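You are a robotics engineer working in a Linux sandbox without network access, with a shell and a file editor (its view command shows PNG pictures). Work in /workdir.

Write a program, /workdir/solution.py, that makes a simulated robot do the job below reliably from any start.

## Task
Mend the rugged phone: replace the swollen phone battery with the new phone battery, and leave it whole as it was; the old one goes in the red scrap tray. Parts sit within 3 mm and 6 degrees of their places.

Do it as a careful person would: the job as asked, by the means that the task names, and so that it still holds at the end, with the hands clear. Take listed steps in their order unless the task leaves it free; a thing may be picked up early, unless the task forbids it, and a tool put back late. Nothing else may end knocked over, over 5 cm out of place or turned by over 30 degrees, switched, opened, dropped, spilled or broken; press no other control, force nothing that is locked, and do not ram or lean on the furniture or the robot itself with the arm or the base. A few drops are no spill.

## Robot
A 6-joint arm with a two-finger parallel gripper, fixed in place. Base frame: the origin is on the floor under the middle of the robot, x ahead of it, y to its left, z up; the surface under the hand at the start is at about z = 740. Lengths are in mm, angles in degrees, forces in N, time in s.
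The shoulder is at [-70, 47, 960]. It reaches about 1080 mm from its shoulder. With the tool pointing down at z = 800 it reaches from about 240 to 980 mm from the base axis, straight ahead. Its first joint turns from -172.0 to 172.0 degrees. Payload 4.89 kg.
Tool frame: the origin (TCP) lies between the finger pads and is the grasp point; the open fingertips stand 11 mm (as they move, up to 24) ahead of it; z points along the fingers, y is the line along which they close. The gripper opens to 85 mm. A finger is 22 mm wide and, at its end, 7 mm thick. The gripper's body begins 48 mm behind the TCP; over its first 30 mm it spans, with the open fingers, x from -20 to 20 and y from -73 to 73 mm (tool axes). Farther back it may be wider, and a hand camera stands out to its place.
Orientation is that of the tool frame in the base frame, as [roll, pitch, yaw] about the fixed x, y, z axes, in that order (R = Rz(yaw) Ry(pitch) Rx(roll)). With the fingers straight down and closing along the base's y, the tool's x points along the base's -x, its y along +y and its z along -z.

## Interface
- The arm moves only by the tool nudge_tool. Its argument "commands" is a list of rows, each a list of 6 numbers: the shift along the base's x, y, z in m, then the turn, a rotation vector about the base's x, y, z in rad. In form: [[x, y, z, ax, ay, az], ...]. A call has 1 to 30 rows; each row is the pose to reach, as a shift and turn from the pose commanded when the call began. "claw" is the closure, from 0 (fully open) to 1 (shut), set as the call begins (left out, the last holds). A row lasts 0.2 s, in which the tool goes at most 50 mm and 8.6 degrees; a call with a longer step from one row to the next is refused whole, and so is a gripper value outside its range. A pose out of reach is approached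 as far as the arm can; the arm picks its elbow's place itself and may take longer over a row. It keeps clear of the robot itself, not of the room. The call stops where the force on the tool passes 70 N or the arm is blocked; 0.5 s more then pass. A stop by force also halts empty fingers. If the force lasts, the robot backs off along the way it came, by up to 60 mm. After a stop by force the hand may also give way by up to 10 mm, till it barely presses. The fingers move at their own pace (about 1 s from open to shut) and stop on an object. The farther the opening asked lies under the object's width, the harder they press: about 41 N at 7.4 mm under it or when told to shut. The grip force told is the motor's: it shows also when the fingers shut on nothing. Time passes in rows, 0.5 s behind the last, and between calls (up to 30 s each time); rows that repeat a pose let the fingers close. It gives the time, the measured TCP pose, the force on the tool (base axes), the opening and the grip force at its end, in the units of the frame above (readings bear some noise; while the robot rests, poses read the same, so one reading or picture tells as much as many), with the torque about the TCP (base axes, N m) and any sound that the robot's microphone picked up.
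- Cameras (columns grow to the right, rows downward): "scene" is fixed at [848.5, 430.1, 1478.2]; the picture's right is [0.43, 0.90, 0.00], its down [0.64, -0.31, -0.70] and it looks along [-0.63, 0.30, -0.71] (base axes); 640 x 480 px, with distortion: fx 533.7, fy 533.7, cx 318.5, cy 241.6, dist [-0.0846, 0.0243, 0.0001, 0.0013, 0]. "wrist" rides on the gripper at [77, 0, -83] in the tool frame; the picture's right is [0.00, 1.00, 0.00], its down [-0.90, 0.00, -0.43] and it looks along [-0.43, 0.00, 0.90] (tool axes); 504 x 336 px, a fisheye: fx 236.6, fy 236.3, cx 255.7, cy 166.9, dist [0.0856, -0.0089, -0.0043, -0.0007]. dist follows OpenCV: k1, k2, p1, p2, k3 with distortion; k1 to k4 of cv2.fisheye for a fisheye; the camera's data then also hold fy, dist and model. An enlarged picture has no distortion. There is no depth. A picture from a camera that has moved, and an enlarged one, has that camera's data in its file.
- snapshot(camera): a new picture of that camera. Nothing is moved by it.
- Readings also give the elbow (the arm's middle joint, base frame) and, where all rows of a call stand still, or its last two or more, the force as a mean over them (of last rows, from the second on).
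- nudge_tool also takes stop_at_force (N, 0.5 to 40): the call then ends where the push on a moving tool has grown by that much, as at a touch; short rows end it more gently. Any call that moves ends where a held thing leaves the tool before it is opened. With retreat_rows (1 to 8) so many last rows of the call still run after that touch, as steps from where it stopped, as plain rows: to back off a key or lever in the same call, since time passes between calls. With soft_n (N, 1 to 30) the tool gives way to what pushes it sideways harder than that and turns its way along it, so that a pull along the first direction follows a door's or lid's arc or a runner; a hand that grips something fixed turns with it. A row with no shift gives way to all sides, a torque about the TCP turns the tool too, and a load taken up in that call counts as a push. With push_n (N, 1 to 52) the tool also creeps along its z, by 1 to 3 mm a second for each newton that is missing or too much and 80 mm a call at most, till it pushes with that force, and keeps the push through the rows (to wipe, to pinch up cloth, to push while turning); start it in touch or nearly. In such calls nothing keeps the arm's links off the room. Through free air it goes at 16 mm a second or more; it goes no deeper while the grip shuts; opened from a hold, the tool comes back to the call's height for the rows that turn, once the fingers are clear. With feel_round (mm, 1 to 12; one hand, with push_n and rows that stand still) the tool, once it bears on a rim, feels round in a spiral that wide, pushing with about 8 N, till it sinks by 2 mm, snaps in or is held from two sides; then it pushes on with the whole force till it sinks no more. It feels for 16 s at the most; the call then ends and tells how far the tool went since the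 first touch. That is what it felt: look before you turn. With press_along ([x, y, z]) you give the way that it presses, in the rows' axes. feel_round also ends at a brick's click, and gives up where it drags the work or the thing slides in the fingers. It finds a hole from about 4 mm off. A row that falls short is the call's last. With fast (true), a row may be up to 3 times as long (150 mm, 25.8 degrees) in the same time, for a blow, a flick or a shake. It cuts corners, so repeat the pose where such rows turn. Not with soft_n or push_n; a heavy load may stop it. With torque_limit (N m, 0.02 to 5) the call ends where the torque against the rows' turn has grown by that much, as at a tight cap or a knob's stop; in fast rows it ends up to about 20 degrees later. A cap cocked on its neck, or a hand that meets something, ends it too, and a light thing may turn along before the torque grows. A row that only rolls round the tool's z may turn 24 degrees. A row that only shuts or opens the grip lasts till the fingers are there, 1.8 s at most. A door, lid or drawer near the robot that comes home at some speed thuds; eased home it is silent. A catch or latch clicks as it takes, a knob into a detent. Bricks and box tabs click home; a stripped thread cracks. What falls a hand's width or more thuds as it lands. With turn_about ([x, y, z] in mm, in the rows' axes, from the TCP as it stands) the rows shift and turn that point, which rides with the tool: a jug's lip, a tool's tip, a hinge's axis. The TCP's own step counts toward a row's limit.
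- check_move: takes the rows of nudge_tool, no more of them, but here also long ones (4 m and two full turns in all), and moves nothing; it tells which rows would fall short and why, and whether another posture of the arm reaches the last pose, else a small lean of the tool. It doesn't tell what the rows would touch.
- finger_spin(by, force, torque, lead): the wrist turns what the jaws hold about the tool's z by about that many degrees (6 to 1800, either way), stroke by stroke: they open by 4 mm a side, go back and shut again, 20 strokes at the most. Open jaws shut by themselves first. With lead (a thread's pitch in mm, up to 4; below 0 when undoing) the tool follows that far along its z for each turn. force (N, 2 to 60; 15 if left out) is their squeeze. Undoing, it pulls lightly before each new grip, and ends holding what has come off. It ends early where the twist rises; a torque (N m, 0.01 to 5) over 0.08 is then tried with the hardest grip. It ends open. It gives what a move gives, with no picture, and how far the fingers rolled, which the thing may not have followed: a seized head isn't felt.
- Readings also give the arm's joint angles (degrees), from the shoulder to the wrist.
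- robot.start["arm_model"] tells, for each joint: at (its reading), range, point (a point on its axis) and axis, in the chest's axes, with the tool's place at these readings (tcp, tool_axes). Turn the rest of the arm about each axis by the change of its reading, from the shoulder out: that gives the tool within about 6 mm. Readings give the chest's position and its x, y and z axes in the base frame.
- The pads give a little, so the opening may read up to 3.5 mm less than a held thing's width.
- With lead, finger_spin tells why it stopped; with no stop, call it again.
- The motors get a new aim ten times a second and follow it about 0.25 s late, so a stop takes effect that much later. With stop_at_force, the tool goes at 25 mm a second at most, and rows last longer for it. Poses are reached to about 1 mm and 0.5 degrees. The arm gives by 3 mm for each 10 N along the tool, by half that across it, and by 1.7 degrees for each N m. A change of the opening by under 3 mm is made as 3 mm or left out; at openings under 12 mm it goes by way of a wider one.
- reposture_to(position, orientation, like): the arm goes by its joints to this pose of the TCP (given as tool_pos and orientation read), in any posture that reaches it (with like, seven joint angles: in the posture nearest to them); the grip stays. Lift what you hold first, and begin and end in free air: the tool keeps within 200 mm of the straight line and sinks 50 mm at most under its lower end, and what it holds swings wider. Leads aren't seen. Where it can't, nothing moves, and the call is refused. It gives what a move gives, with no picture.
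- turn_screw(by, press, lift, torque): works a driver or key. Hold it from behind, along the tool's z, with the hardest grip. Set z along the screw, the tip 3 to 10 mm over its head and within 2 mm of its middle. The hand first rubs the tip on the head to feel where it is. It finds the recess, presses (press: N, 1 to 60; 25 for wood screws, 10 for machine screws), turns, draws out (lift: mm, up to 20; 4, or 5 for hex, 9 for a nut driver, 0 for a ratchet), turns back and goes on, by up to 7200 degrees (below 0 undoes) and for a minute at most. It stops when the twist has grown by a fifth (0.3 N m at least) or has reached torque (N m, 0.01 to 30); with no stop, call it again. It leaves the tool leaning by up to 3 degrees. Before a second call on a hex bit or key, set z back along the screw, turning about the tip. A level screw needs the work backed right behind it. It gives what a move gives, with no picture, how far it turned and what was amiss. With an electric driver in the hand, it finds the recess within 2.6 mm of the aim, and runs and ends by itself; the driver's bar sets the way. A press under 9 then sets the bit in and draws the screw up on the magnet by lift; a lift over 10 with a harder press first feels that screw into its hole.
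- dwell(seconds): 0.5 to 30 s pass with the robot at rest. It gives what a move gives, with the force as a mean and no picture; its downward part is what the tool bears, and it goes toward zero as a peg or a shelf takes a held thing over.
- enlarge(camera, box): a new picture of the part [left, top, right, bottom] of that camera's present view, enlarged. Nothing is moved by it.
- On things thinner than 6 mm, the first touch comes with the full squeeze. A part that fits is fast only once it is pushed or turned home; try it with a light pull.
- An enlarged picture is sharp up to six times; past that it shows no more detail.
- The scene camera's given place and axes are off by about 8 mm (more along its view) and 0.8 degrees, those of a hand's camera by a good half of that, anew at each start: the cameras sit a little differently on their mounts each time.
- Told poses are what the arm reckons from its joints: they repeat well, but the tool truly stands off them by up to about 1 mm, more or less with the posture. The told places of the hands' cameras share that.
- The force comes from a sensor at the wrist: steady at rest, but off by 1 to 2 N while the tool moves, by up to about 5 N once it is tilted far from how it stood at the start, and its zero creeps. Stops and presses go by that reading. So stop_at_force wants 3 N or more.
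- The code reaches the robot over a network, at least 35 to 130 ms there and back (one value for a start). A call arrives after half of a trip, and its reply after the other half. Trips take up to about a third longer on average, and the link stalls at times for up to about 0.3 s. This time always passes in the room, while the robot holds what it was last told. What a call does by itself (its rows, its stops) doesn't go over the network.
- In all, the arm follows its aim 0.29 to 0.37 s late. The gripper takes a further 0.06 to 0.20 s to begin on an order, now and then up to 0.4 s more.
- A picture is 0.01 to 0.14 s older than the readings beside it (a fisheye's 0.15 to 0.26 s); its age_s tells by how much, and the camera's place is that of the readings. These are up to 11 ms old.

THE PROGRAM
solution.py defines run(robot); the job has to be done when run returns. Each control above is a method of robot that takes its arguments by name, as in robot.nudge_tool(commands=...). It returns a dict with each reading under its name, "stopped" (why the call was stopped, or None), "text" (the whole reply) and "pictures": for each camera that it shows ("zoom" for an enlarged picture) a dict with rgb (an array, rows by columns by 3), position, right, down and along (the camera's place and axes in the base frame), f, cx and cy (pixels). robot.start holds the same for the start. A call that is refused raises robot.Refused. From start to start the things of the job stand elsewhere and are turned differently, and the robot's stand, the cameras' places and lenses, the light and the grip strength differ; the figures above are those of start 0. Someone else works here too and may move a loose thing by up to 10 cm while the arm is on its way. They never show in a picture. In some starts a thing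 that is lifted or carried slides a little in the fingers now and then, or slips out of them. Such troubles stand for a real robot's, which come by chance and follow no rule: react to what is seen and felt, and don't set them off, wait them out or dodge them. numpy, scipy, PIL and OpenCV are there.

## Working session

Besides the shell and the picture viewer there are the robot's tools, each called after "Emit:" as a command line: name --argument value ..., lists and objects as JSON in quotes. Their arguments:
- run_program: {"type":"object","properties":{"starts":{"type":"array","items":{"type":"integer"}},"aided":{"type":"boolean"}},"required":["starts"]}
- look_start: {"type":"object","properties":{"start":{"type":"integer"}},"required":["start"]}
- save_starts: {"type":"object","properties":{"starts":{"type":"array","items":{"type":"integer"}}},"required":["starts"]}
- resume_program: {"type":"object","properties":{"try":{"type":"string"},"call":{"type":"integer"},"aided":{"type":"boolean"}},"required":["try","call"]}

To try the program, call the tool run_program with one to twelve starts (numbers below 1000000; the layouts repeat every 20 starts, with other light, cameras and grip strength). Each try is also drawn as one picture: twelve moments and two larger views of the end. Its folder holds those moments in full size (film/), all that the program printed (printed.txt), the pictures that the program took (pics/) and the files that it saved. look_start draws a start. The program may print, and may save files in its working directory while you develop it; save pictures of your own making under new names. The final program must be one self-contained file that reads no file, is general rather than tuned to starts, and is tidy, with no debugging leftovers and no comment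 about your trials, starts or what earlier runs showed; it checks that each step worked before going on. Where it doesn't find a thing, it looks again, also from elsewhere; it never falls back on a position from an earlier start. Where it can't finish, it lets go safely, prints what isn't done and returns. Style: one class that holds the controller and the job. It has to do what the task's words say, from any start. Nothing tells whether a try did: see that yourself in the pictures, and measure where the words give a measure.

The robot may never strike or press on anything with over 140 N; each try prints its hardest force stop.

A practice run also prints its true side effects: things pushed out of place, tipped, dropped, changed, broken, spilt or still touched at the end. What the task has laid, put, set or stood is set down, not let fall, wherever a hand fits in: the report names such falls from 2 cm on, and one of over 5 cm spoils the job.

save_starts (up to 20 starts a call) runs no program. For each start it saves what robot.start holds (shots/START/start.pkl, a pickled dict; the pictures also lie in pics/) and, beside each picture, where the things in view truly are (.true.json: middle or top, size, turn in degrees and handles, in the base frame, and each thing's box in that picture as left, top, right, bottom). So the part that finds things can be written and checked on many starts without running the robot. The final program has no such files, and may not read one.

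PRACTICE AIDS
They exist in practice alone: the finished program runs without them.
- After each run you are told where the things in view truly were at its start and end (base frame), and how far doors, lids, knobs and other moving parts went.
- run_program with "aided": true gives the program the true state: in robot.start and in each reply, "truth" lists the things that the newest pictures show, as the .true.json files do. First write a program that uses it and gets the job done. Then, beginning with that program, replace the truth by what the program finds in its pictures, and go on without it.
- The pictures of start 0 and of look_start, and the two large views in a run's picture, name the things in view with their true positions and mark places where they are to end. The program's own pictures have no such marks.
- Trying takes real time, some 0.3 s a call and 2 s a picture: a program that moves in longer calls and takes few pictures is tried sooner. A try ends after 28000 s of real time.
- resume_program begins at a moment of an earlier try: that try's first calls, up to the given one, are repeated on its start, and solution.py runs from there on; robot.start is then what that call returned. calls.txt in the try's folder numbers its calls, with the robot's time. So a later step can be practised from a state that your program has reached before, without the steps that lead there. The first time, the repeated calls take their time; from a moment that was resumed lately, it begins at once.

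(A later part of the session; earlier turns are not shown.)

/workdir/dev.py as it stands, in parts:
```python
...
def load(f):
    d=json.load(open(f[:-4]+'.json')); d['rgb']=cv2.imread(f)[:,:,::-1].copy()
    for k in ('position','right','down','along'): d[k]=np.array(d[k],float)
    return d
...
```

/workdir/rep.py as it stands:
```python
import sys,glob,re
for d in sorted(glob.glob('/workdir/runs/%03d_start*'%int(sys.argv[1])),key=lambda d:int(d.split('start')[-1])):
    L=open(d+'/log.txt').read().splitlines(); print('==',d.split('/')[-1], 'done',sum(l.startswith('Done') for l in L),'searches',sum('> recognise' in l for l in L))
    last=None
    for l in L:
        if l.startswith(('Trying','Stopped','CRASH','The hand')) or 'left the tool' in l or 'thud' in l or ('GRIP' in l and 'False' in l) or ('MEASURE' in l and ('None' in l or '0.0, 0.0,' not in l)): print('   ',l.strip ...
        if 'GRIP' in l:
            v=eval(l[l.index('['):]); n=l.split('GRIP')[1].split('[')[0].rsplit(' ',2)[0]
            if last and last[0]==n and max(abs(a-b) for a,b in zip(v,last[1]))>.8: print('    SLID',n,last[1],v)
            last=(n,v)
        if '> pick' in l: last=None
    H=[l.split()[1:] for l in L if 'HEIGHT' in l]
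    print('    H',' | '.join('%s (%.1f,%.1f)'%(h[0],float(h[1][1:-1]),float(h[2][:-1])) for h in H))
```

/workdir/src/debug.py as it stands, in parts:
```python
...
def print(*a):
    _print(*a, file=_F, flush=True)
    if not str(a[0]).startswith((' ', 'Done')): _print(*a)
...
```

```bash
cd /workdir; python3 rep.py 14 | cut -c1-200; grep -n -B6 -A3 'left the tool' runs/014_start{21,20,34}/log.txt | cut -c1-230
```

```text
== 014_start15 done 9 searches 6
    SLID  new battery [-0.2, 0.1, -23.82, -0.0, 0.11, 0.11] [-1.4, -0.25, -23.86, -0.0, 0.17, 0.02]
    Trying again: the new battery has to be taken anew.
    H 2.85 (-0.6,0.3) | 5.49 (-0.2,0.2) | 6.03 (1.1,0.3) | 3.02 (-1.3,-0.3) | 5.81 (-0.3,0.6) | 2.79 (-0.7,-0.7) | -0.00 (-0.2,0.5) | 1.18 (-0.1,0.7) | 1.02 (-0.3,-0.1) | 1.31 (-0.3,0.3)
== 014_start17 done 9 searches 6
    H -0.13 (-0.5,-0.2) | 1.08 (0.2,-0.1) | 4.86 (-0.2,0.8) | 1.78 (-0.1,-0.3) | 1.00 (-0.1,0.1)
== 014_start18 done 9 searches 6
    H -0.32 (0.0,0.3) | 1.46 (-0.0,0.4) | 1.24 (0.3,-0.1) | 1.29 (0.1,0.5)
== 014_start19 done 9 searches 6
    GRIP connector shield False [2.49, 0.07, -26.35, -0.2, 0.99, -0.07]
    H -0.46 (0.3,0.5) | 1.17 (0.3,0.1) | 0.41 (0.7,-0.0) | 1.10 (0.0,0.1)
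== 014_start20 done 9 searches 7
    #120 t173 [133.3, 8.48, 42.5, 0.1, 0.1, 0.29] err [0.0, 0.0, 0.0] F [-0.1, 0.2, 0.2] op 6.3 1.2 j6 51.4 stopped in row 5: the held thing left the tool; the commanded pose
    Trying again: the swollen battery slipped out of the fingers.
    MEASURE swollen battery None
    MEASURE swollen battery [72.26, 2.92, 3.93, 0.15, -0.42, -2.15]
    H -0.15 (0.2,0.3) | 1.17 (-0.2,0.1) | 1.28 (0.3,-0.0) | 0.99 (0.2,0.3)
== 014_start21 done 9 searches 8
    Trying again: the battery connector slipped out of the fingers.
    MEASURE battery connector None
    #161 t234 [23.83, 0.24, 43.1, -0.5, 0.2, 179.88] err [0.0, 0.0, 0.0] F [-0.5, -0.7, -0.3] op 5.2 1.3 j6 -129.3 stopped in row 11: the held thing left the tool; the comman
    Trying again: the new battery slipped out of the fingers.
    MEASURE new battery None
    MEASURE new battery [-12.66, 14.27, 2.78, 3.38, 0.04, -11.24]
    H 0.84 (0.7,0.2) | 1.38 (0.2,0.6) | 1.04 (0.1,0.2) | 0.92 (0.2,0.7)
== 014_start22 done 4 searches 7
    Trying again: the new battery has to be taken anew.
    GRIP new battery False [0.98, -0.22, -27.21, 0.27, -0.92, -0.25]
    SLID  new battery [0.57, -0.17, -24.24, 0.3, -0.05, 0.21] [0.98, -0.22, -27.21, 0.27, -0.92, -0.25]
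    Trying again: the new battery has to be taken anew.
    #183 t270 [-72.87, -229.89, 9.6, -0.4, 1.0, 0.28] err [0.0, 0.0, 0.0] F [-1.3, 0.3, 3.4] op 34.8 1.6 j6 44.3 stopped in row 5: the held thing left the tool; the commanded
    Trying again: the new battery slipped out of the fingers.
    MEASURE new battery None
    Trying again: a move was stopped: stopped in row 3: the force on the tool passed its limit at 85 N (the readings are from after the stop); the commanded pose is now the m
    #201 t291 [-70.56, -236.49, 44.1, 0.1, -0.4, -1.02] err [0.0, 0.0, 0.0] F [-0.4, -0.3, 0.9] op 55.1 0.0 j6 45.0 stopped in row 3: the held thing left the tool; the comman
    Trying again: a move was stopped: stopped in row 3: the held thing left the tool; the commanded pose is now the measured one.
    Trying again: a move was stopped: stopped in row 7: the force on the tool passed its limit at 70 N (the readings are from after the stop); the commanded pose is now the m
    Stopped: gave up on the new battery. Not done: put in the new battery; plug in the battery connector; fit the connector shield; fit the back cover; see that the swollen b
    H 
== 014_start23 done 9 searches 10
    MEASURE scrap tray None
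    H -0.20 (0.4,-0.1) | 1.15 (0.3,-0.0) | 1.11 (0.1,0.3) | 1.16 (0.3,0.3)
== 014_start26 done 9 searches 6
    H 0.03 (0.1,0.2) | 1.29 (0.3,-0.1) | 1.17 (0.3,0.4) | 1.16 (0.4,0.1)
== 014_start28 done 9 searches 7
    H -0.36 (0.3,0.2) | 0.98 (0.3,0.2) | 1.27 (0.0,0.1) | 0.89 (0.3,0.1)
== 014_start34 done 7 searches 63
    GRIP back cover False [-0.22, 0.37, -45.54, 0.32, -0.12, 0.01]
    SLID  back cover [-0.41, -0.09, -40.45, 0.3, 0.13, 0.1] [-0.22, 0.37, -45.54, 0.32, -0.12, 0.01]
    Trying again: the back cover has to be taken anew.
    #289 t399 [-49.33, 20.32, 45.8, 0.2, 0.8, 0.5] err [0.0, 0.0, 0.0] F [-0.1, 0.8, 0.2] op 0.0 26.7 j6 60.9 stopped in row 5: the held thing left the tool; the commanded po
    Trying again: the back cover slipped out of the fingers.
    MEASURE back cover None
    Trying again: the back cover wasn't found.
    MEASURE back cover None
    Trying again: the back cover wasn't found.
    MEASURE back cover None
    Trying again: the back cover wasn't found.
    MEASURE back cover None
    Trying again: the back cover wasn't found.
    Stopped: gave up on the back cover. Not done: fit the back cover; see that the swollen battery is still in the tray.
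    H 0.00 (-0.2,0.3) | 1.37 (0.2,0.5) | 1.19 (-0.1,-0.2)
== 014_start36 done 9 searches 6
    H -0.21 (-0.0,0.2) | 1.37 (-0.1,0.1) | 1.47 (0.4,-0.2) | 1.05 (0.2,0.5)
runs/014_start21/log.txt-332-      fit new battery pic 42 0.2 score 1.00 [-178.76, 114.38, -22.08, -0.01, -0.11, -83.43]
runs/014_start21/log.txt-333-      fit new battery pic 42 10 score 1.00 [-178.79, 115.13, -23.05, -0.01, 0.51, -83.33]
runs/014_start21/log.txt-334-  GRIP new battery True [0.56, 0.25, -23.98, -0.41, 0.09, -179.9]
runs/014_start21/log.txt-335-    #159 t230 [-178.73, 113.61, 11.8, -0.4, 0.1, 96.48] err [-0.3, -0.6, 0.1] F [-0.6, -0.7, -0.3] op 46.0 29.0 j6 -24.3  
runs/014_start21/log.txt-336-  > insert new battery
runs/014_start21/log.txt-337-    #160 t231 [-178.43, 113.51, 43.3, -0.1, 0.3, 96.48] err [0.0, -0.7, 0.3] F [0.1, -1.2, -0.8] op 46.0 28.4 j6 -24.3  
runs/014_start21/log.txt:338:    #161 t234 [23.83, 0.24, 43.1, -0.5, 0.2, 179.88] err [0.0, 0.0, 0.0] F [-0.5, -0.7, -0.3] op 5.2 1.3 j6 -129.3 stopped in row 11: the held thing left the tool; the commanded pose is now the measure
runs/014_start21/log.txt-339-Trying again: the new battery slipped out of the fingers.
runs/014_start21/log.txt-340-    #162 t236 [23.53, 0.04, 177.6, -0.5, 0.2, 179.88] err [-0.3, -0.2, -0.4] F [-0.4, -1.0, -0.3] op 0.0 23.0 j6 -129.3  
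runs/014_start21/log.txt-341-  > free_spots new battery
--
runs/014_start20/log.txt-248-      fit swollen battery pic 29 0.2 score 0.69 [23.13, 0.44, 0.03, -0.0, -0.07, 0.16]
runs/014_start20/log.txt-249-      fit swollen battery pic 29 10 score 0.69 [23.03, 0.41, 0.21, -0.0, -0.06, 0.14]
runs/014_start20/log.txt-250-  GRIP swollen battery True [-0.13, -0.01, -23.77, -0.1, 0.03, -0.03]
runs/014_start20/log.txt-251-    #118 t170 [23.01, 0.31, 33.4, 0.1, -0.1, 0.19] err [0.4, 0.2, -0.4] F [0.1, 0.1, -0.7] op 46.0 36.4 j6 58.0  
runs/014_start20/log.txt-252-  > set_down
runs/014_start20/log.txt-253-    #119 t171 [22.91, 0.01, 42.2, 0.1, -0.1, 0.19] err [0.3, -0.1, -0.6] F [0.1, 0.2, -0.8] op 46.0 36.5 j6 58.0  
runs/014_start20/log.txt:254:    #120 t173 [133.3, 8.48, 42.5, 0.1, 0.1, 0.29] err [0.0, 0.0, 0.0] F [-0.1, 0.2, 0.2] op 6.3 1.2 j6 51.4 stopped in row 5: the held thing left the tool; the commanded pose is now the measured one 
runs/014_start20/log.txt-255-Trying again: the swollen battery slipped out of the fingers.
runs/014_start20/log.txt-256-    #121 t175 [133.4, 7.98, 177.5, 0.1, -0.0, 0.29] err [0.1, -0.5, -0.5] F [0.3, 0.1, -0.1] op 0.0 29.5 j6 51.5  
runs/014_start20/log.txt-257-  > free_spots swollen battery
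--
runs/014_start34/log.txt-565-    #286 t396 [-157.22, 67.83, 50.0, 0.0, 0.5, 0.5] err [-153.5, 67.6, -0.1] F [-0.7, -0.8, 0.2] op 34.8 33.9 j6 72.7  
runs/014_start34/log.txt-566-  > check_grip back cover
runs/014_start34/log.txt-567-      fit back cover pic 67 0.2 score 0.94 [-153.4, 67.63, 9.89, -0.01, 0.33, -0.07]
runs/014_start34/log.txt-568-      fit back cover pic 67 10 score 0.94 [-153.23, 67.68, 9.46, -0.02, 0.24, -0.05]
runs/014_start34/log.txt-569-  GRIP back cover True [4.17, -0.24, -40.08, -0.01, -0.17, -0.57]
runs/014_start34/log.txt-570-    #288 t397 [-157.62, 68.53, 46.5, 0.0, 0.4, 0.4] err [-153.8, 68.3, 0.4] F [0.3, -0.8, 1.5] op 34.8 33.9 j6 72.8  
runs/014_start34/log.txt:571:    #289 t399 [-49.33, 20.32, 45.8, 0.2, 0.8, 0.5] err [0.0, 0.0, 0.0] F [-0.1, 0.8, 0.2] op 0.0 26.7 j6 60.9 stopped in row 5: the held thing left the tool; the commanded pose is now the measured one 
runs/014_start34/log.txt-572-Trying again: the back cover slipped out of the fingers.
runs/014_start34/log.txt-573-    #290 t400 [-49.13, 20.02, 179.0, 0.2, 0.7, 0.5] err [0.2, -0.3, 1.0] F [-0.5, 0.1, -0.3] op 0.0 26.8 j6 60.9  
runs/014_start34/log.txt-574-  > free_spots back cover
```

```bash
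cd /workdir; awk '/Done: put the swollen/{f=1} f' runs/014_start22/log.txt | cut -c1-220 | grep -v ' fit ' | head -130
```

```text
Done: put the swollen battery in the scrap tray.
    #133 t193 [234.19, 15.53, 177.9, -0.1, -0.0, 0.28] err [-0.7, -0.1, -0.1] F [-0.4, -0.4, 0.0] op 85.1 0.0 j6 41.2  
  > free_spots new battery
    #134 t194 [233.89, 15.23, 238.0, -0.1, -0.0, 0.28] err [-1.0, -0.4, -0.0] F [0.3, -0.4, -0.1] op 85.1 0.0 j6 41.2  
    #135 t197 [19.44, -169.77, 237.6, -0.1, -0.0, 0.28] err [-0.6, 0.2, -0.4] F [-0.2, -0.2, 0.6] op 85.1 0.1 j6 41.6  
  SPOTS [[30.0, -226.0], [-30.0, -228.0], [92.0, -226.0], [-90.0, -228.0]]
  > observe new battery
  > recognise new battery
    #140 t201 [19.39, 20.03, 207.6, -0.1, -0.0, 0.28] err [-0.6, 0.0, -0.4] F [-0.6, -1.1, 1.0] op 85.1 0.1 j6 55.8  
  > recognise new battery
    #143 t203 [14.9, 85.83, 207.6, -0.3, -0.0, -6.32] err [-0.3, 0.1, -0.4] F [-0.6, -0.4, 0.4] op 85.1 0.0 j6 66.0  
    #144 t205 [15.0, 85.03, 52.8, -0.1, 0.0, -6.22] err [-0.2, -0.7, -0.2] F [-0.4, -0.3, 0.9] op 85.1 0.0 j6 65.9  
  > measure new battery
  MEASURE new battery [4.95, 86.41, -22.02, 0.0, 0.0, 173.36]
  > pick new battery
    #146 t206 [15.0, 86.13, 58.2, -0.1, 0.0, -6.22] err [-0.2, 0.4, 0.2] F [-1.0, -0.7, 0.6] op 85.1 0.1 j6 65.9  
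    #147 t210 [4.7, 86.11, 58.5, -0.1, -0.1, 83.68] err [-0.3, -0.3, 0.5] F [-0.7, -0.9, 0.0] op 81.0 0.0 j6 -23.2  
    #148 t211 [4.6, 86.21, 8.0, -0.0, -0.1, 83.58] err [-0.4, -0.2, -0.6] F [-0.1, 0.2, 0.7] op 81.0 0.1 j6 -23.2  
    #149 t212 [4.6, 86.21, 8.2, -0.1, -0.1, 83.58] err [-0.4, -0.2, -0.4] F [-0.5, 0.1, 0.9] op 81.0 0.0 j6 -23.2  
    #150 t214 [4.9, 86.31, -4.3, -0.1, -0.1, 83.58] err [-0.1, -0.1, 0.1] F [-0.5, -0.4, 0.6] op 81.0 0.0 j6 -23.2  
    #151 t217 [4.9, 86.31, -4.0, -0.1, -0.1, 83.58] err [-0.1, -0.1, 0.4] F [-0.6, -0.9, 3.2] op 72.2 32.9 j6 -23.1  
  > check_grip new battery
  GRIP new battery True [0.14, 0.11, -18.04, 0.11, -0.12, 89.81]
    #153 t219 [4.7, 86.11, 5.4, -0.1, -0.1, 83.58] err [-0.3, -0.3, -0.2] F [-0.6, -0.2, -0.6] op 72.2 33.3 j6 -23.1  
Trying again: the new battery has to be taken anew.
  > set_down
    #154 t220 [4.8, 86.11, 37.0, -0.1, -0.1, 83.58] err [-0.2, -0.3, -0.0] F [-0.5, -0.3, -0.2] op 72.2 32.9 j6 -23.1  
    #155 t225 [27.38, -197.05, 36.8, -0.4, -0.2, -73.82] err [-0.3, 0.4, -0.2] F [-0.9, -0.2, 0.2] op 72.2 32.6 j6 111.9  
    #156 t226 [29.52, -225.85, 37.2, 0.0, -0.2, -89.72] err [-0.4, -0.0, 0.2] F [-0.2, -0.3, -0.4] op 72.2 33.7 j6 124.2  
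    #157 t228 [29.62, -225.75, 5.8, -0.1, -0.2, -89.72] err [-0.3, 0.1, -0.2] F [-0.7, -0.6, 0.5] op 72.2 33.0 j6 124.2  
    #158 t231 [29.82, -225.55, -4.1, -0.1, -0.2, -89.72] err [0.0, 0.0, 0.0] F [0.1, -0.4, 1.1] op 72.2 33.0 j6 124.2 stopped in row 10: the force on the tool changed by as much as was asked; the commanded po 
  > release
    #159 t233 [29.82, -225.55, -4.1, -0.1, -0.2, -89.72] err [0.0, 0.0, 0.0] F [-0.3, -0.6, 0.7] op 79.9 0.1 j6 124.2  
    #160 t234 [29.82, -225.75, 9.7, -0.1, -0.2, -89.72] err [0.0, -0.2, -0.2] F [-0.5, -0.5, -0.2] op 79.9 0.1 j6 124.2  
    #161 t237 [29.32, -226.15, 178.3, 0.0, -0.2, -89.72] err [-0.5, -0.6, 0.3] F [-1.3, -0.4, -0.2] op 79.9 0.1 j6 124.2  
  > free_spots new battery
    #162 t238 [29.62, -226.05, 238.1, 0.0, -0.2, -89.72] err [-0.2, -0.5, 0.1] F [-0.8, -0.5, -0.2] op 79.9 0.1 j6 124.2  
    #163 t242 [20.14, -169.76, 238.1, -0.3, 0.1, -0.12] err [0.1, 0.2, 0.1] F [-1.0, -0.7, 1.0] op 85.1 0.0 j6 41.9  
  SPOTS [[-72.0, -230.0], [146.0, -208.0], [-128.0, -252.0], [130.0, -266.0]]
  > observe new battery
    #165 t243 [40.12, -226.34, 237.9, -0.1, 0.2, -0.12] err [0.2, -0.6, -0.1] F [-1.0, 0.2, 0.0] op 85.1 0.0 j6 33.6  
    #166 t245 [39.52, -225.94, 53.4, -0.3, 0.1, -0.12] err [-0.4, -0.2, 0.4] F [-0.7, -0.4, 0.2] op 85.1 0.2 j6 33.8  
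  > measure new battery
  MEASURE new battery [29.74, -226.09, -22.02, 0.0, 0.0, 0.12]
  > pick new battery
    #168 t246 [39.32, -226.24, 58.0, -0.3, 0.1, -0.12] err [-0.6, -0.5, -0.0] F [-0.9, -0.4, -0.3] op 85.1 0.0 j6 33.8  
    #169 t248 [30.02, -226.15, 57.8, -0.3, 0.1, -0.12] err [0.3, -0.1, -0.2] F [-0.3, -0.4, 0.8] op 55.1 0.1 j6 34.6  
    #170 t249 [29.32, -225.85, 15.1, -0.3, 0.1, -0.12] err [-0.4, 0.2, 0.4] F [-0.6, -0.3, 0.7] op 55.1 0.1 j6 34.7  
    #171 t251 [29.32, -225.95, 15.1, -0.3, 0.1, -0.12] err [-0.4, 0.1, 0.4] F [-0.1, -0.1, 0.8] op 55.1 0.1 j6 34.7  
    #172 t253 [29.12, -226.15, 2.1, -0.3, 0.1, -0.12] err [-0.6, -0.1, 0.4] F [-0.6, -0.8, 0.9] op 55.1 0.0 j6 34.7  
    #173 t255 [29.12, -226.05, 2.2, -0.3, 0.1, -0.12] err [-0.6, 0.0, 0.5] F [-0.7, -0.8, 0.9] op 45.9 33.1 j6 34.7  
  > check_grip new battery
  GRIP new battery True [0.57, -0.17, -24.24, 0.3, -0.05, 0.21]
    #175 t257 [29.32, -226.05, 11.7, -0.3, 0.1, -0.12] err [-0.4, 0.0, -0.0] F [-1.1, -0.7, -0.8] op 45.9 33.2 j6 34.7  
  > insert new battery
    #176 t258 [29.22, -226.05, 43.7, -0.3, 0.1, -0.12] err [-0.5, 0.0, 0.5] F [-0.6, -0.7, -0.7] op 45.9 33.1 j6 34.7  
    #177 t261 [21.91, 0.04, 43.2, -0.3, 0.1, -0.12] err [-0.5, -0.3, -0.0] F [-0.5, -1.2, -0.1] op 45.9 33.1 j6 54.9  
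    #178 t262 [22.01, 0.14, 34.4, -0.3, 0.1, -0.12] err [-0.4, -0.2, 0.2] F [-0.6, -0.3, 0.3] op 45.9 33.3 j6 54.9  
  > check_grip new battery
  GRIP new battery False [0.98, -0.22, -27.21, 0.27, -0.92, -0.25]
Trying again: the new battery has to be taken anew.
  > set_down
    #180 t264 [22.01, -0.16, 45.8, -0.3, 0.1, -0.12] err [-0.4, -0.5, -0.4] F [-0.1, -0.8, -0.7] op 45.9 33.3 j6 54.9  
    #181 t267 [-72.57, -229.69, 46.0, -0.4, 1.0, 0.28] err [-0.0, -0.0, -0.2] F [0.1, 0.3, -0.6] op 45.9 33.2 j6 44.4  
    #182 t269 [-72.67, -229.99, 15.4, -0.4, 1.0, 0.28] err [-0.1, -0.3, 0.2] F [-0.3, -0.1, 0.8] op 45.9 33.4 j6 44.3  
    #183 t270 [-72.87, -229.89, 9.6, -0.4, 1.0, 0.28] err [0.0, 0.0, 0.0] F [-1.3, 0.3, 3.4] op 34.8 1.6 j6 44.3 stopped in row 5: the held thing left the tool; the commanded pose is now the measured one 
Trying again: the new battery slipped out of the fingers.
    #184 t273 [-73.17, -230.29, 170.9, -0.4, 1.0, 0.28] err [-0.3, -0.4, -7.1] F [-0.5, -0.3, 0.3] op 0.0 26.8 j6 44.3  
  > free_spots new battery
    #185 t274 [-73.17, -230.09, 171.8, -0.5, 1.0, 0.28] err [-0.3, -0.2, -66.2] F [-0.7, -0.3, 0.6] op 0.0 27.2 j6 44.3  
    #186 t275 [20.45, -170.26, 171.4, -0.0, -0.1, -0.12] err [0.4, -0.3, -66.6] F [-0.9, -0.6, 0.5] op 85.1 0.1 j6 41.8  
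  SPOTS [[32.0, -230.0], [92.0, -226.0], [150.0, -206.0], [202.0, -236.0]]
  > observe new battery
    #188 t277 [-62.47, -230.58, 171.7, 0.1, -0.3, -0.12] err [-0.1, -0.3, -66.3] F [-0.7, -0.1, 0.7] op 85.1 0.1 j6 43.7  
    #189 t279 [-62.77, -230.68, -11.6, -0.0, -0.1, -0.12] err [-0.4, -0.4, -64.6] F [-1.8, 0.0, 4.8] op 85.1 0.6 j6 43.7  
  > measure new battery
  MEASURE new battery None
    #191 t281 [-62.47, -230.48, 141.9, 0.1, -0.2, -0.12] err [-0.1, -0.2, -66.1] F [-0.4, -1.3, 0.2] op 85.1 0.1 j6 43.7  
    #192 t283 [-52.37, -230.66, 142.0, -0.0, -0.1, -0.12] err [-0.0, -0.4, -66.0] F [-1.4, -0.3, 0.4] op 85.1 0.2 j6 42.5  
  > recognise new battery
    #195 t284 [-61.76, -237.98, 141.7, -0.0, -0.2, -1.12] err [0.5, -0.2, -66.3] F [-0.1, -0.1, 0.2] op 85.1 0.1 j6 43.6  
    #196 t286 [-61.96, -238.28, -11.8, -0.0, -0.1, -1.12] err [0.3, -0.5, -64.8] F [-0.4, -0.2, 4.1] op 85.1 0.1 j6 43.6  
  > measure new battery
  MEASURE new battery [-72.48, -237.37, -22.03, 0.0, 0.0, -1.07]
  > pick new battery
    #198 t288 [-62.46, -238.58, -8.1, -0.0, -0.1, -1.12] err [-0.2, -0.8, -66.1] F [-1.0, 0.1, 0.4] op 85.1 0.0 j6 43.6  
    #199 t289 [-70.76, -236.89, -2.9, -0.0, -0.3, -1.02] err [1.7, 0.5, -60.9] F [2.0, -0.5, 14.7] op 56.2 3.9 j6 44.9  
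    #200 t290 [-70.47, -235.49, -3.6, -0.0, -0.4, -1.02] err [0.0, 0.0, 0.0] F [0.5, 0.5, 10.7] op 57.0 1.4 j6 45.1 stopped in row 3: the force on the tool passed its limit at 85 N (the readings are from af 
Trying again: a move was stopped: stopped in row 3: the force on the tool passed its limit at 85 N (the readings are from after the stop); the commanded pose is now the measured one.
    #201 t291 [-70.56, -236.49, 44.1, 0.1, -0.4, -1.02] err [0.0, 0.0, 0.0] F [-0.4, -0.3, 0.9] op 55.1 0.0 j6 45.0 stopped in row 3: the held thing left the tool; the commanded pose is now the measured one 
Trying again: a move was stopped: stopped in row 3: the held thing left the tool; the commanded pose is now the measured one.
    #202 t293 [-70.66, -236.79, 157.3, -0.0, -0.4, -1.02] err [-0.1, -0.3, -20.7] F [-1.0, -0.7, 0.7] op 55.1 0.0 j6 45.0  
  > free_spots new battery
    #203 t294 [-70.56, -236.89, 158.3, -0.0, -0.4, -1.02] err [0.0, -0.4, -79.7] F [-0.4, -0.3, 0.7] op 55.1 0.0 j6 45.0  
    #204 t296 [20.25, -170.06, 158.0, -0.1, 0.2, -0.12] err [0.2, -0.1, -80.0] F [-0.7, -0.8, 0.6] op 85.1 0.0 j6 41.8  
  SPOTS [[34.0, -230.0], [94.0, -220.0], [154.0, -206.0]]
  > observe new battery
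    #206 t298 [-63.06, -237.98, 158.0, 0.1, -0.2, -1.12] err [-0.6, -0.4, -80.0] F [-0.9, -0.2, 0.4] op 85.1 0.0 j6 43.8  
    #207 t300 [-62.76, -236.88, -11.4, -0.3, 0.5, -1.22] err [0.0, 0.0, 0.0] F [0.2, -0.5, 0.6] op 85.1 0.1 j6 43.7 stopped in row 7: the force on the tool passed its limit at 70 N (the readings are from af 
Trying again: a move was stopped: stopped in row 7: the force on the tool passed its limit at 70 N (the readings are from after the stop); the commanded pose is now the measured one.
    #208 t302 [-62.76, -236.18, 170.4, -0.3, 0.4, -1.22] err [0.0, 0.7, -7.6] F [-0.8, -0.6, 0.5] op 85.1 0.0 j6 43.9  
```

```bash
cd /workdir; sed -n '183,192p' runs/014_start22/calls.txt | cut -c1-400; echo; sed -n '280,295p' runs/014_start34/calls.txt | cut -c1-400; sed -n '535,572p' runs/014_start34/log.txt | cut -c1-200
```

```text
183 270.4 s nudge_tool
184 272.6 s nudge_tool
185 273.5 s nudge_tool
186 275.3 s nudge_tool
187 275.4 s enlarge
188 276.8 s nudge_tool
189 278.9 s nudge_tool
190 279.1 s enlarge
191 281.3 s nudge_tool
192 282.7 s nudge_tool

280 385.3 s nudge_tool
281 387.6 s nudge_tool
282 387.8 s enlarge
283 389.8 s nudge_tool
284 390.9 s nudge_tool
285 394.4 s nudge_tool
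286 395.8 s nudge_tool
287 395.9 s enlarge
288 397.3 s nudge_tool
289 398.6 s nudge_tool
290 400.5 s nudge_tool
291 401.9 s nudge_tool
292 404.2 s nudge_tool
293 404.3 s enlarge
294 406.2 s nudge_tool
295 408.1 s nudge_tool
  > free_spots back cover
    #266 t368 [0.25, -237.98, 238.3, -0.6, 0.0, -0.1] err [-0.4, -0.1, 0.3] F [-0.1, 0.1, -0.1] op 43.2 0.0 j6 35.8  
    #267 t369 [20.06, -169.78, 237.4, 0.1, 0.3, -0.1] err [0.1, 0.2, -0.6] F [0.3, 0.1, 0.6] op 85.2 0.1 j6 41.6  
    #269 t371 [-143.44, -169.97, 237.9, -0.0, 0.1, -0.1] err [6.6, 0.0, -0.1] F [-0.8, 0.7, 0.4] op 85.2 0.0 j6 60.7  
  SPOTS [[-126.0, -128.0], [-186.0, -126.0], [-224.0, -76.0], [-190.0, -186.0]]
  > observe back cover
    #271 t372 [-143.04, -169.87, 238.0, -0.0, 0.3, -0.1] err [-153.5, 68.1, 0.0] F [-0.4, 0.8, 0.4] op 85.2 0.1 j6 60.5  
    #272 t374 [-143.14, -170.27, 88.4, -0.0, 0.3, -0.1] err [-153.6, 67.7, 0.3] F [-0.5, 0.4, 0.4] op 85.2 0.1 j6 60.6  
  > measure back cover
      fit back cover pic 65 0.15 score 0.91 [0.05, -238.2, -22.01, 0.0, 0.0, 4.12]
      fit back cover pic 65 10 score 0.91 [1.0, -238.57, -22.91, 0.02, -0.11, 4.09]
      fit back cover pic 65 10 score 0.91 [0.92, -238.55, -22.84, 0.03, -0.1, 4.08]
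  MEASURE back cover [0.05, -238.2, -22.01, 0.0, 0.0, 4.12]
  > pick back cover
    #274 t376 [-152.94, -170.27, 88.1, 0.0, 0.2, 4.1] err [-153.0, 67.9, -0.0] F [0.0, 0.5, 0.5] op 44.0 0.1 j6 57.7  
    #275 t378 [-153.54, -170.17, 34.2, 0.0, 0.2, 4.1] err [-153.6, 68.0, 0.1] F [-0.7, 0.2, 0.1] op 43.6 0.0 j6 57.8  
    #276 t379 [-153.54, -170.17, 34.2, 0.0, 0.2, 4.1] err [-153.6, 68.0, 0.1] F [-0.4, 0.5, 0.1] op 43.6 0.0 j6 57.8  
    #277 t380 [-46.14, -217.58, 33.8, 0.0, 0.2, 4.1] err [-153.7, 68.2, -0.3] F [-0.3, 0.6, 0.5] op 44.0 0.1 j6 38.7  
    #278 t382 [-13.25, -232.08, 33.8, 0.0, 0.2, 4.1] err [-153.1, 68.2, -0.3] F [-1.3, 0.9, -0.5] op 44.0 0.0 j6 33.3  
    #279 t383 [-4.05, -236.58, 34.0, 0.0, 0.2, 4.1] err [-153.3, 67.9, -0.1] F [-0.4, 0.6, 0.4] op 44.0 0.0 j6 31.8  
    #280 t385 [-3.95, -236.08, 17.8, 0.0, 0.2, 4.1] err [-153.2, 68.4, -0.3] F [0.0, 0.2, 0.8] op 43.6 0.0 j6 31.8  
    #281 t388 [-3.95, -236.08, 18.0, 0.0, 0.2, 4.1] err [-153.2, 68.4, -0.1] F [0.1, 0.3, 1.6] op 34.8 34.2 j6 31.8  
  > check_grip back cover
      fit back cover pic 66 0.2 score 0.94 [0.03, -236.02, -22.05, -0.0, 0.03, 3.53]
      fit back cover pic 66 10 score 0.94 [0.19, -235.97, -22.5, -0.01, 0.03, 3.56]
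  GRIP back cover True [4.11, -0.23, -40.04, -0.0, -0.17, -0.57]
    #283 t390 [-3.95, -236.28, 28.3, 0.0, 0.2, 4.1] err [-153.2, 68.2, 0.2] F [-0.9, 0.3, -0.5] op 34.8 33.7 j6 31.8  
  > insert back cover
    #284 t391 [-4.35, -236.48, 59.3, 0.0, 0.2, 4.1] err [-153.6, 68.0, 0.3] F [0.0, 0.8, -0.5] op 34.8 34.0 j6 31.8  
    #285 t394 [-157.32, 68.03, 59.0, 0.0, 0.4, 0.4] err [-153.6, 67.8, -0.0] F [0.3, -0.5, -0.2] op 34.8 33.8 j6 72.8  
    #286 t396 [-157.22, 67.83, 50.0, 0.0, 0.5, 0.5] err [-153.5, 67.6, -0.1] F [-0.7, -0.8, 0.2] op 34.8 33.9 j6 72.7  
  > check_grip back cover
      fit back cover pic 67 0.2 score 0.94 [-153.4, 67.63, 9.89, -0.01, 0.33, -0.07]
      fit back cover pic 67 10 score 0.94 [-153.23, 67.68, 9.46, -0.02, 0.24, -0.05]
  GRIP back cover True [4.17, -0.24, -40.08, -0.01, -0.17, -0.57]
    #288 t397 [-157.62, 68.53, 46.5, 0.0, 0.4, 0.4] err [-153.8, 68.3, 0.4] F [0.3, -0.8, 1.5] op 34.8 33.9 j6 72.8  
    #289 t399 [-49.33, 20.32, 45.8, 0.2, 0.8, 0.5] err [0.0, 0.0, 0.0] F [-0.1, 0.8, 0.2] op 0.0 26.7 j6 60.9 stopped in row 5: the held thing left the tool; the commanded pose is now the measured one
Trying again: the back cover slipped out of the fingers.
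```

```bash
cd /workdir; awk '/Done: put the swollen/{f=1} /Done: put in the new/{f=0} f' runs/014_start15/log.txt | cut -c1-150 | grep -v ' fit ' | awk '/> pick/{f=1} f' | head -75; grep MEASURE runs/014_start15/log.txt
```

```text
  > pick new battery
    #148 t200 [-234.88, 10.77, 57.9, -0.0, -0.1, 74.43] err [0.1, -0.2, -0.1] F [0.5, -0.3, -0.3] op 85.1 0.0 j6 2.4  
    #149 t201 [-237.59, 0.97, 58.1, 0.1, -0.2, 74.43] err [-0.1, -0.0, 0.1] F [0.3, 0.1, 0.1] op 55.2 0.1 j6 2.4  
    #150 t203 [-237.69, 0.37, 14.8, -0.0, -0.1, 74.43] err [-0.2, -0.6, 0.1] F [0.7, -0.2, 0.0] op 55.2 0.0 j6 2.4  
    #151 t204 [-237.69, 0.27, 14.9, -0.0, -0.1, 74.43] err [-0.2, -0.7, 0.2] F [0.4, 0.0, 0.0] op 55.2 0.1 j6 2.4  
    #152 t205 [-237.79, 1.37, 14.8, -0.0, -0.1, 74.43] err [-0.5, -0.2, 0.1] F [1.0, -0.2, 0.1] op 55.2 0.1 j6 2.4  
    #153 t207 [-237.59, 1.27, 1.6, -0.0, -0.1, 74.43] err [-0.3, -0.3, -0.1] F [0.8, 0.2, -0.1] op 55.2 0.0 j6 2.4  
    #154 t209 [-237.59, 1.27, 1.8, -0.0, -0.1, 74.43] err [-0.3, -0.3, 0.1] F [0.8, 0.3, 0.0] op 45.9 34.1 j6 2.4  
  > check_grip new battery
  GRIP new battery True [-0.2, 0.1, -23.82, -0.0, 0.11, 0.11]
    #156 t211 [-236.79, 1.07, 11.5, -0.0, -0.1, 74.43] err [0.5, -0.5, -0.2] F [0.5, 0.0, -0.7] op 45.9 33.8 j6 2.3  
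  > insert new battery
    #157 t212 [-236.99, 1.17, 42.6, -0.0, -0.1, 74.43] err [0.3, -0.4, -0.2] F [0.2, -0.2, -1.0] op 45.9 33.9 j6 2.3  
    #158 t215 [23.61, -0.44, 42.8, 0.0, -0.1, 0.23] err [0.3, -0.4, -0.0] F [0.6, 0.0, -1.0] op 45.9 34.2 j6 55.7  
    #159 t216 [23.41, -0.24, 33.4, 0.0, -0.2, -0.27] err [0.1, -0.2, -0.4] F [0.7, -0.3, -0.4] op 45.9 33.7 j6 56.2  
  > check_grip new battery
  GRIP new battery True [-1.4, -0.25, -23.86, -0.0, 0.17, 0.02]
    #161 t218 [24.51, -0.04, 29.9, 0.0, -0.2, -0.17] err [0.0, -0.3, 0.0] F [-0.5, 0.3, -0.2] op 45.9 33.8 j6 56.1  
    #162 t219 [23.71, 0.16, 29.1, 0.0, -0.1, -0.17] err [0.0, 0.0, 0.0] F [-1.1, -0.9, -1.2] op 45.9 34.2 j6 56.1 stopped in row 4: the force on the t
    #163 t221 [23.91, 0.56, 26.8, -0.0, -0.0, -0.17] err [0.2, 0.4, 1.2] F [-3.3, -1.0, 0.8] op 45.9 34.3 j6 56.0  
    #164 t222 [24.01, 0.56, 26.7, -0.0, 0.1, -0.17] err [0.3, 0.4, 3.8] F [-3.5, -2.5, 6.2] op 45.9 33.8 j6 56.0  
  > height_over_seat new battery
  HEIGHT 2.85 [-0.57, 0.28, 2.85, -0.0, 0.27, -0.15]
    #165 t224 [25.41, 0.66, 34.3, 0.0, -0.1, 0.33] err [0.9, 0.4, 0.4] F [0.7, -0.1, -1.2] op 45.9 34.2 j6 55.5  
  > check_grip new battery
  GRIP new battery True [-1.43, -0.24, -23.91, -0.01, 0.27, 0.02]
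    #167 t225 [25.51, 0.66, 30.7, 0.0, -0.1, 0.33] err [1.1, 0.4, 0.8] F [0.1, 0.2, -0.9] op 45.9 34.5 j6 55.5  
    #168 t226 [24.51, -0.34, 30.4, 0.0, -0.1, 0.33] err [0.8, -0.4, 0.5] F [0.5, -0.3, -0.9] op 45.9 33.9 j6 55.5  
    #169 t228 [24.51, 0.56, 30.3, 0.0, -0.1, 0.33] err [0.8, 0.1, 0.4] F [0.7, 0.0, -0.5] op 45.9 34.1 j6 55.6  
    #170 t229 [24.21, 0.56, 29.8, 0.0, -0.1, 0.33] err [0.0, 0.0, 0.0] F [0.4, -0.4, 0.5] op 45.9 34.4 j6 55.6 stopped in row 4: the force on the tool
    #171 t230 [24.31, 0.56, 29.5, -0.1, -0.2, 0.13] err [0.1, 0.0, 2.4] F [-2.9, -1.1, 4.4] op 45.9 33.6 j6 55.8  
    #172 t232 [24.21, 0.56, 29.4, -0.1, -0.3, 0.13] err [0.0, 0.0, 3.5] F [-3.9, -2.1, 7.0] op 45.9 34.0 j6 55.8  
  > height_over_seat new battery
  HEIGHT 5.49 [-0.23, 0.23, 5.49, -0.11, -0.03, 0.15]
    #173 t233 [25.11, 0.56, 34.1, 0.4, -0.3, 0.13] err [0.7, 0.3, 0.2] F [0.3, -0.2, -1.0] op 45.9 33.5 j6 55.7  
  > check_grip new battery
  GRIP new battery True [-1.44, -0.23, -23.95, -0.01, 0.36, 0.06]
    #175 t235 [26.41, 0.75, 30.2, -0.1, -0.4, -0.37] err [1.0, 0.5, 0.2] F [1.5, 0.5, 0.5] op 45.9 34.3 j6 56.2  
    #176 t236 [25.11, -0.34, 30.3, -0.1, -0.3, -0.37] err [0.4, -0.3, 0.3] F [0.6, -0.6, 0.2] op 45.9 33.8 j6 56.2  
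    #177 t237 [25.21, -0.34, 30.3, -0.1, -0.3, -0.37] err [0.2, -0.7, 0.3] F [0.9, -0.5, 0.1] op 45.9 33.9 j6 56.2  
    #178 t238 [25.41, 0.66, 30.2, -0.1, -0.3, -0.37] err [0.3, -0.1, 0.2] F [0.9, 0.0, -0.3] op 45.9 34.4 j6 56.3  
    #179 t240 [25.41, 0.66, 30.1, 0.0, -0.5, -0.37] err [0.0, 0.0, 0.0] F [0.9, -0.3, 0.0] op 45.9 33.9 j6 56.3 stopped in row 3: the force on the too
    #180 t241 [25.41, 0.56, 30.0, 0.0, -0.6, -0.27] err [0.0, -0.1, 2.9] F [-0.3, -1.8, 5.9] op 45.9 34.2 j6 56.2  
  > height_over_seat new battery
  HEIGHT 6.03 [1.08, 0.29, 6.03, -0.01, -0.24, -0.21]
    #181 t243 [24.01, 0.36, 34.2, -0.0, -0.6, 0.23] err [-0.4, 0.1, 0.2] F [0.4, -0.1, -1.3] op 45.9 33.9 j6 55.8  
  > check_grip new battery
  GRIP new battery True [-1.45, -0.22, -23.97, -0.01, 0.37, 0.09]
    #183 t244 [23.21, 0.36, 29.7, -0.0, -0.6, 0.23] err [-0.2, 0.1, -0.3] F [0.8, -0.3, -0.7] op 45.9 34.2 j6 55.8  
    #184 t245 [23.31, 0.06, 28.6, -0.0, -0.5, 0.23] err [0.0, 0.0, 0.0] F [0.6, -0.5, -0.4] op 45.9 33.4 j6 55.8 stopped in row 4: the force on the to
    #185 t247 [23.11, -0.04, 27.2, 0.0, -0.4, 0.23] err [-0.2, -0.1, 1.6] F [0.5, -0.3, 1.3] op 45.9 33.8 j6 55.8  
    #186 t248 [23.21, -0.04, 27.0, 0.1, -0.2, 0.23] err [-0.1, -0.1, 3.7] F [0.5, -1.6, 6.2] op 45.9 33.7 j6 55.7  
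  > height_over_seat new battery
  HEIGHT 3.02 [-1.29, -0.26, 3.02, 0.09, 0.17, 0.32]
    #187 t250 [24.91, 0.36, 34.2, 0.0, -0.2, -0.27] err [0.5, 0.1, 0.2] F [0.4, 0.0, -1.1] op 45.9 33.8 j6 56.2  
  > check_grip new battery
  GRIP new battery True [-1.44, -0.21, -23.99, -0.02, 0.39, 0.07]
    #189 t251 [25.01, 1.66, 30.9, 0.0, -0.1, -0.27] err [0.6, 0.4, 0.9] F [0.6, -0.9, -0.2] op 45.9 34.0 j6 56.2  
    #190 t253 [25.01, 1.66, 30.9, 0.0, -0.1, -0.27] err [1.0, 0.7, 0.9] F [0.5, -0.8, -0.2] op 45.9 34.0 j6 56.2  
    #191 t254 [23.91, 0.36, 30.5, 0.0, -0.2, -0.27] err [0.3, -0.3, 0.5] F [0.6, -0.3, -1.2] op 45.9 34.0 j6 56.2  
    #192 t255 [23.91, 1.16, 30.5, 0.0, -0.2, -0.27] err [-0.0, -0.1, 0.5] F [0.9, -1.2, -0.3] op 45.9 33.8 j6 56.2  
    #193 t256 [24.61, 1.06, 30.1, 0.0, -0.0, -0.17] err [0.0, 0.0, 0.0] F [0.6, -0.8, -0.1] op 45.9 33.5 j6 56.0 stopped in row 4: the force on the to
    #194 t258 [24.31, 0.86, 29.8, 0.0, -0.0, -0.07] err [-0.3, -0.2, 2.7] F [-1.1, -2.8, 5.8] op 45.9 34.2 j6 55.9  
  > height_over_seat new battery
  HEIGHT 5.81 [-0.27, 0.61, 5.81, -0.02, 0.39, -0.0]
    #195 t260 [24.31, 0.56, 33.9, 0.1, -0.5, -0.07] err [-0.1, 0.3, -0.1] F [0.6, 0.2, -1.2] op 45.9 34.0 j6 56.0  
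  > check_grip new battery
  GRIP new battery True [-1.42, -0.23, -24.0, -0.03, 0.39, 0.1]
    #197 t261 [24.11, -0.74, 30.1, 0.1, -0.5, -0.07] err [-0.3, 0.0, 0.1] F [0.8, -0.3, -0.7] op 45.9 34.0 j6 56.0  
    #198 t262 [23.81, -0.54, 29.3, -0.0, -0.5, -0.07] err [0.0, 0.0, 0.0] F [0.5, 0.0, -0.3] op 45.9 34.2 j6 56.0 stopped in row 3: the force on the t
    #199 t264 [23.71, -0.64, 27.0, -0.0, -0.4, -0.07] err [-0.1, -0.1, 0.6] F [-0.2, -0.2, -0.1] op 45.9 33.9 j6 56.0  
    #200 t265 [23.81, -0.44, 26.8, 0.1, -0.1, -0.07] err [0.0, 0.1, 3.3] F [-0.4, -1.5, 6.1] op 45.9 33.7 j6 55.9  
  > height_over_seat new battery
  HEIGHT 2.79 [-0.71, -0.66, 2.79, 0.07, 0.29, 0.03]
    #201 t267 [24.81, 0.86, 33.6, 0.1, -0.5, -0.07] err [0.4, 0.6, -0.4] F [1.1, -0.7, -0.4] op 45.9 34.0 j6 56.0  
  MEASURE back cover [0.06, -0.06, 0.01, 0.0, 0.0, 0.01]
  MEASURE back cover [0.33, -130.55, -22.01, 0.0, 0.0, 0.02]
  MEASURE connector shield [-20.84, 0.2, -0.01, 0.0, 0.0, 0.0]
  MEASURE connector shield [121.9, -119.14, -22.03, 0.0, 0.0, 0.1]
  MEASURE battery connector [-27.33, 0.01, -0.0, 0.0, 0.0, -0.06]
  MEASURE battery connector [-129.78, -101.59, -22.01, 0.0, 0.0, 0.01]
  MEASURE scrap tray [225.05, 14.55, -21.99, 0.0, 0.0, -179.98]
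  MEASURE swollen battery [23.14, 0.04, -0.01, 0.0, 0.0, 0.04]
  MEASURE swollen battery [224.27, 13.63, -18.0, 0.0, 0.0, 0.05]
  MEASURE scrap tray [225.08, 14.66, -22.0, 0.0, 0.0, -179.99]
  MEASURE new battery [-237.46, 1.02, -22.01, 0.0, 0.0, 74.41]
  MEASURE new battery [203.78, -101.73, -22.02, 0.0, 0.0, 0.05]
  MEASURE new battery [22.95, 0.51, -0.01, 0.0, 0.0, 0.0]
  MEASURE battery connector [-129.77, -101.62, -22.0, 0.0, 0.0, 0.06]
  MEASURE battery connector [-27.05, 0.05, -0.0, 0.0, 0.0, 0.02]
  MEASURE connector shield [121.76, -119.25, -22.03, 0.0, 0.0, 0.13]
  MEASURE connector shield [-21.01, 0.41, -0.01, 0.0, 0.0, -0.24]
  MEASURE back cover [0.5, -130.44, -22.02, 0.0, 0.0, 0.02]
  MEASURE back cover [-0.16, -0.25, -0.0, 0.0, 0.0, 0.02]
  MEASURE swollen battery [224.31, 13.68, -18.0, 0.0, 0.0, 0.05]
  MEASURE scrap tray [224.87, 14.46, -22.0, 0.0, 0.0, -179.98]
```

```bash
cd /workdir; python3 - <<'E'
import pickle,numpy as np
s=pickle.load(open('shots/0/start.pkl','rb'))
print(s.keys()); 
import pprint; pprint.pprint(s['arm_model'],width=200); print(s['text'][:1500])
for k in range(20):
    s=pickle.load(open('shots/%d/start.pkl'%k,'rb')); print(k,s['tool_pos'],s['chest position'],s['joint angles'])
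E
grep -h 'fit ' runs/014_start15/log.txt | grep 'new battery' | sed -n '14,34p'
```

```text
dict_keys(['stopped', 'text', 't', 'tool_pos', 'orientation', 'wrist_force', 'wrist_torque', 'opening', 'grip_force', 'joint angles', 'elbow', 'chest position', 'chest axes', 'pictures', 'arm_model'])
{'at': [70.15, -4.03, 0.0, 113.09, 109.01, 89.97, 70.05],
 'axis': [[0.0, 0.0, 1.0], [-0.9406, 0.3396, 0.0], [0.0, 0.0, 0.0], [-0.9406, 0.3396, 0.0], [0.9406, -0.3396, 0.0], [-0.3396, -0.9406, 0.0008], [-0.0008, -0.0006, -1.0]],
 'point': [[60.0, 0.0, 0.0], [-69.8, 46.9, 0.0], [-69.8, 46.9, 0.0], [43.3, -25.7, 424.0], [169.1, 322.8, 295.9], [49.7, 365.9, 295.9], [83.5, 459.9, 195.9]],
 'range': [[-170.0, 170.0], [-95.0, 112.0], [0.0, 0.0], [2.0, 164.0], [-66.0, 273.0], [-170.0, 170.0], [-175.0, 175.0]],
 'slides': [False, False, False, False, False, False, False],
 'tcp': [83.4, 459.8, 53.8],
 'tool_axes': [[-1.0, -0.0017, 0.0008], [-0.0017, 1.0, -0.0006], [-0.0008, -0.0006, -1.0]]}
t: 0.0
tool_pos: [83.4, 459.9, 1013.9]
orientation: [180.0, 0.0, -179.9]
wrist_force: [0.0, 0.0, 0.0]
wrist_torque: [0.0, 0.0, 0.0]
opening: 85.2
grip_force: 0.1
joint angles: [70.1, -4.0, 0.0, 113.1, 109.0, 90.0, 70.1]
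elbow: [43.0, -26.0, 1384.0]
chest position: [-0.1, -0.0, 960.1]
chest axes: [[1.0, 0.0, 0.0], [0.0, 1.0, 0.0], [0.0, 0.0, 1.0]]
0 [83.4, 459.9, 1013.9] [-0.1, -0.0, 960.1] [70.1, -4.0, 0.0, 113.1, 109.0, 90.0, 70.1]
1 [455.9, 255.6, 1016.0] [0.1, 0.2, 960.0] [16.2, -2.7, 0.0, 111.5, 108.9, 89.8, 16.3]
2 [-7.1, 449.4, 1073.6] [-0.1, 0.1, 959.9] [81.4, -7.0, 0.0, 106.8, 99.7, 90.0, 81.4]
3 [472.3, 267.2, 997.0] [0.1, 0.2, 960.0] [17.2, 1.2, 0.0, 110.7, 111.9, 90.1, 17.1]
4 [295.0, 372.3, 1000.9] [-0.0, 0.1, 960.1] [40.0, -6.4, 0.0, 117.3, 111.0, 90.0, 40.0]
5 [287.4, 444.6, 1039.3] [-0.0, -0.2, 959.8] [47.4, 0.4, 0.0, 105.0, 105.4, 90.0, 47.3]
6 [445.7, 394.1, 1034.9] [0.2, -0.0, 960.2] [31.5, 7.7, 0.0, 97.8, 105.5, 89.9, 31.5]
7 [539.7, 150.2, 1013.5] [0.0, -0.0, 960.0] [1.8, 1.9, 0.0, 107.3, 109.2, 89.8, 1.8]
8 [312.2, 297.6, 1003.6] [0.1, 0.0, 959.9] [29.7, -14.3, 0.0, 123.0, 108.7, 90.0, 29.7]
9 [-216.5, 545.2, 1011.8] [-0.1, -0.1, 959.9] [104.2, 16.6, 0.0, 90.2, 106.8, 90.0, 104.2]
10 [-144.6, 422.6, 996.3] [0.0, 0.1, 960.3] [99.3, -1.8, 0.0, 113.8, 111.9, 90.0, 99.3]
11 [405.3, 317.6, 1083.5] [0.0, -0.1, 960.1] [26.0, -5.2, 0.0, 103.6, 98.5, 90.0, 26.0]
12 [595.1, 199.6, 1063.9] [-0.1, 0.2, 960.3] [6.9, 9.5, 0.0, 91.3, 100.8, 90.0, 7.0]
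13 [-70.4, 610.6, 1018.1] [0.1, -0.1, 960.0] [89.7, 18.0, 0.0, 87.4, 105.5, 90.0, 89.7]
14 [207.0, 581.8, 1056.9] [-0.2, 0.0, 959.9] [62.9, 13.7, 0.0, 87.2, 100.8, 90.0, 63.0]
15 [-12.2, 480.0, 1058.6] [0.1, 0.0, 960.0] [82.5, -2.2, 0.0, 104.6, 102.4, 90.0, 82.6]
16 [-56.9, 597.7, 1078.0] [-0.0, -0.1, 959.9] [88.4, 14.3, 0.0, 83.2, 97.6, 90.0, 88.3]
17 [364.8, 400.5, 985.2] [0.1, -0.1, 960.1] [37.3, 3.5, 0.0, 110.1, 113.6, 90.0, 37.3]
18 [503.4, 286.2, 1054.5] [-0.0, -0.1, 959.9] [18.1, 3.8, 0.0, 99.1, 102.9, 90.0, 18.1]
19 [521.4, 206.9, 1090.1] [-0.1, -0.0, 960.1] [8.8, -0.1, 0.0, 97.9, 97.8, 90.0, 8.8]
      fit new battery pic 37 10 score 1.00 [-237.46, 1.12, -22.34, -0.04, -0.08, 74.42]
      fit new battery pic 37 10 score 0.96 [-237.1, 1.41, -20.82, -1.06, -2.7, 74.19]
      fit new battery pic 38 0.2 score 1.00 [-237.73, 1.15, -22.02, -0.0, 0.01, 74.54]
      fit new battery pic 38 10 score 1.00 [-237.73, 1.21, -22.12, -0.0, -0.06, 74.54]
      fit new battery pic 39 0.2 score 0.79 [22.09, -0.48, 9.54, -0.0, -0.03, -0.25]
      fit new battery pic 39 10 score 0.93 [23.62, -0.21, 7.02, -0.02, -1.6, -0.25]
      fit new battery pic 40 0.2 score 0.86 [24.02, 0.4, 10.39, -0.01, 0.17, 0.35]
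      fit new battery pic 40 10 score 0.96 [25.59, 0.7, 7.93, -0.02, -1.51, 0.32]
      fit new battery pic 41 0.2 score 0.86 [23.79, 0.49, 10.14, 0.39, 0.06, 0.2]
      fit new battery pic 41 10 score 0.96 [25.36, 0.78, 7.75, 0.38, -1.69, 0.13]
      fit new battery pic 42 0.2 score 0.85 [22.82, 0.14, 10.21, -0.01, -0.23, 0.32]
      fit new battery pic 42 10 score 0.96 [24.42, 0.4, 7.88, -0.02, -2.11, 0.22]
      fit new battery pic 43 0.2 score 0.86 [23.55, 0.15, 10.2, -0.02, 0.19, -0.2]
      fit new battery pic 43 10 score 0.96 [25.15, 0.4, 7.86, -0.03, -1.71, -0.3]
      fit new battery pic 44 0.2 score 0.85 [23.1, 0.37, 9.88, 0.07, -0.11, 0.03]
      fit new battery pic 44 10 score 0.96 [24.68, 0.62, 7.58, 0.06, -2.03, -0.08]
      fit new battery pic 46 0.15 score 1.00 [203.78, -101.73, -22.02, -0.0, 0.01, 0.05]
      fit new battery pic 46 10 score 1.00 [203.89, -101.72, -22.38, -0.14, -0.06, 0.06]
      fit new battery pic 46 10 score 1.00 [203.87, -101.73, -22.34, -0.18, -0.02, 0.06]
      fit new battery pic 47 0.2 score 1.00 [203.82, -101.71, -22.06, -0.0, 0.11, 0.05]
      fit new battery pic 47 10 score 1.00 [203.98, -101.67, -22.37, -0.01, 0.09, 0.05]
```

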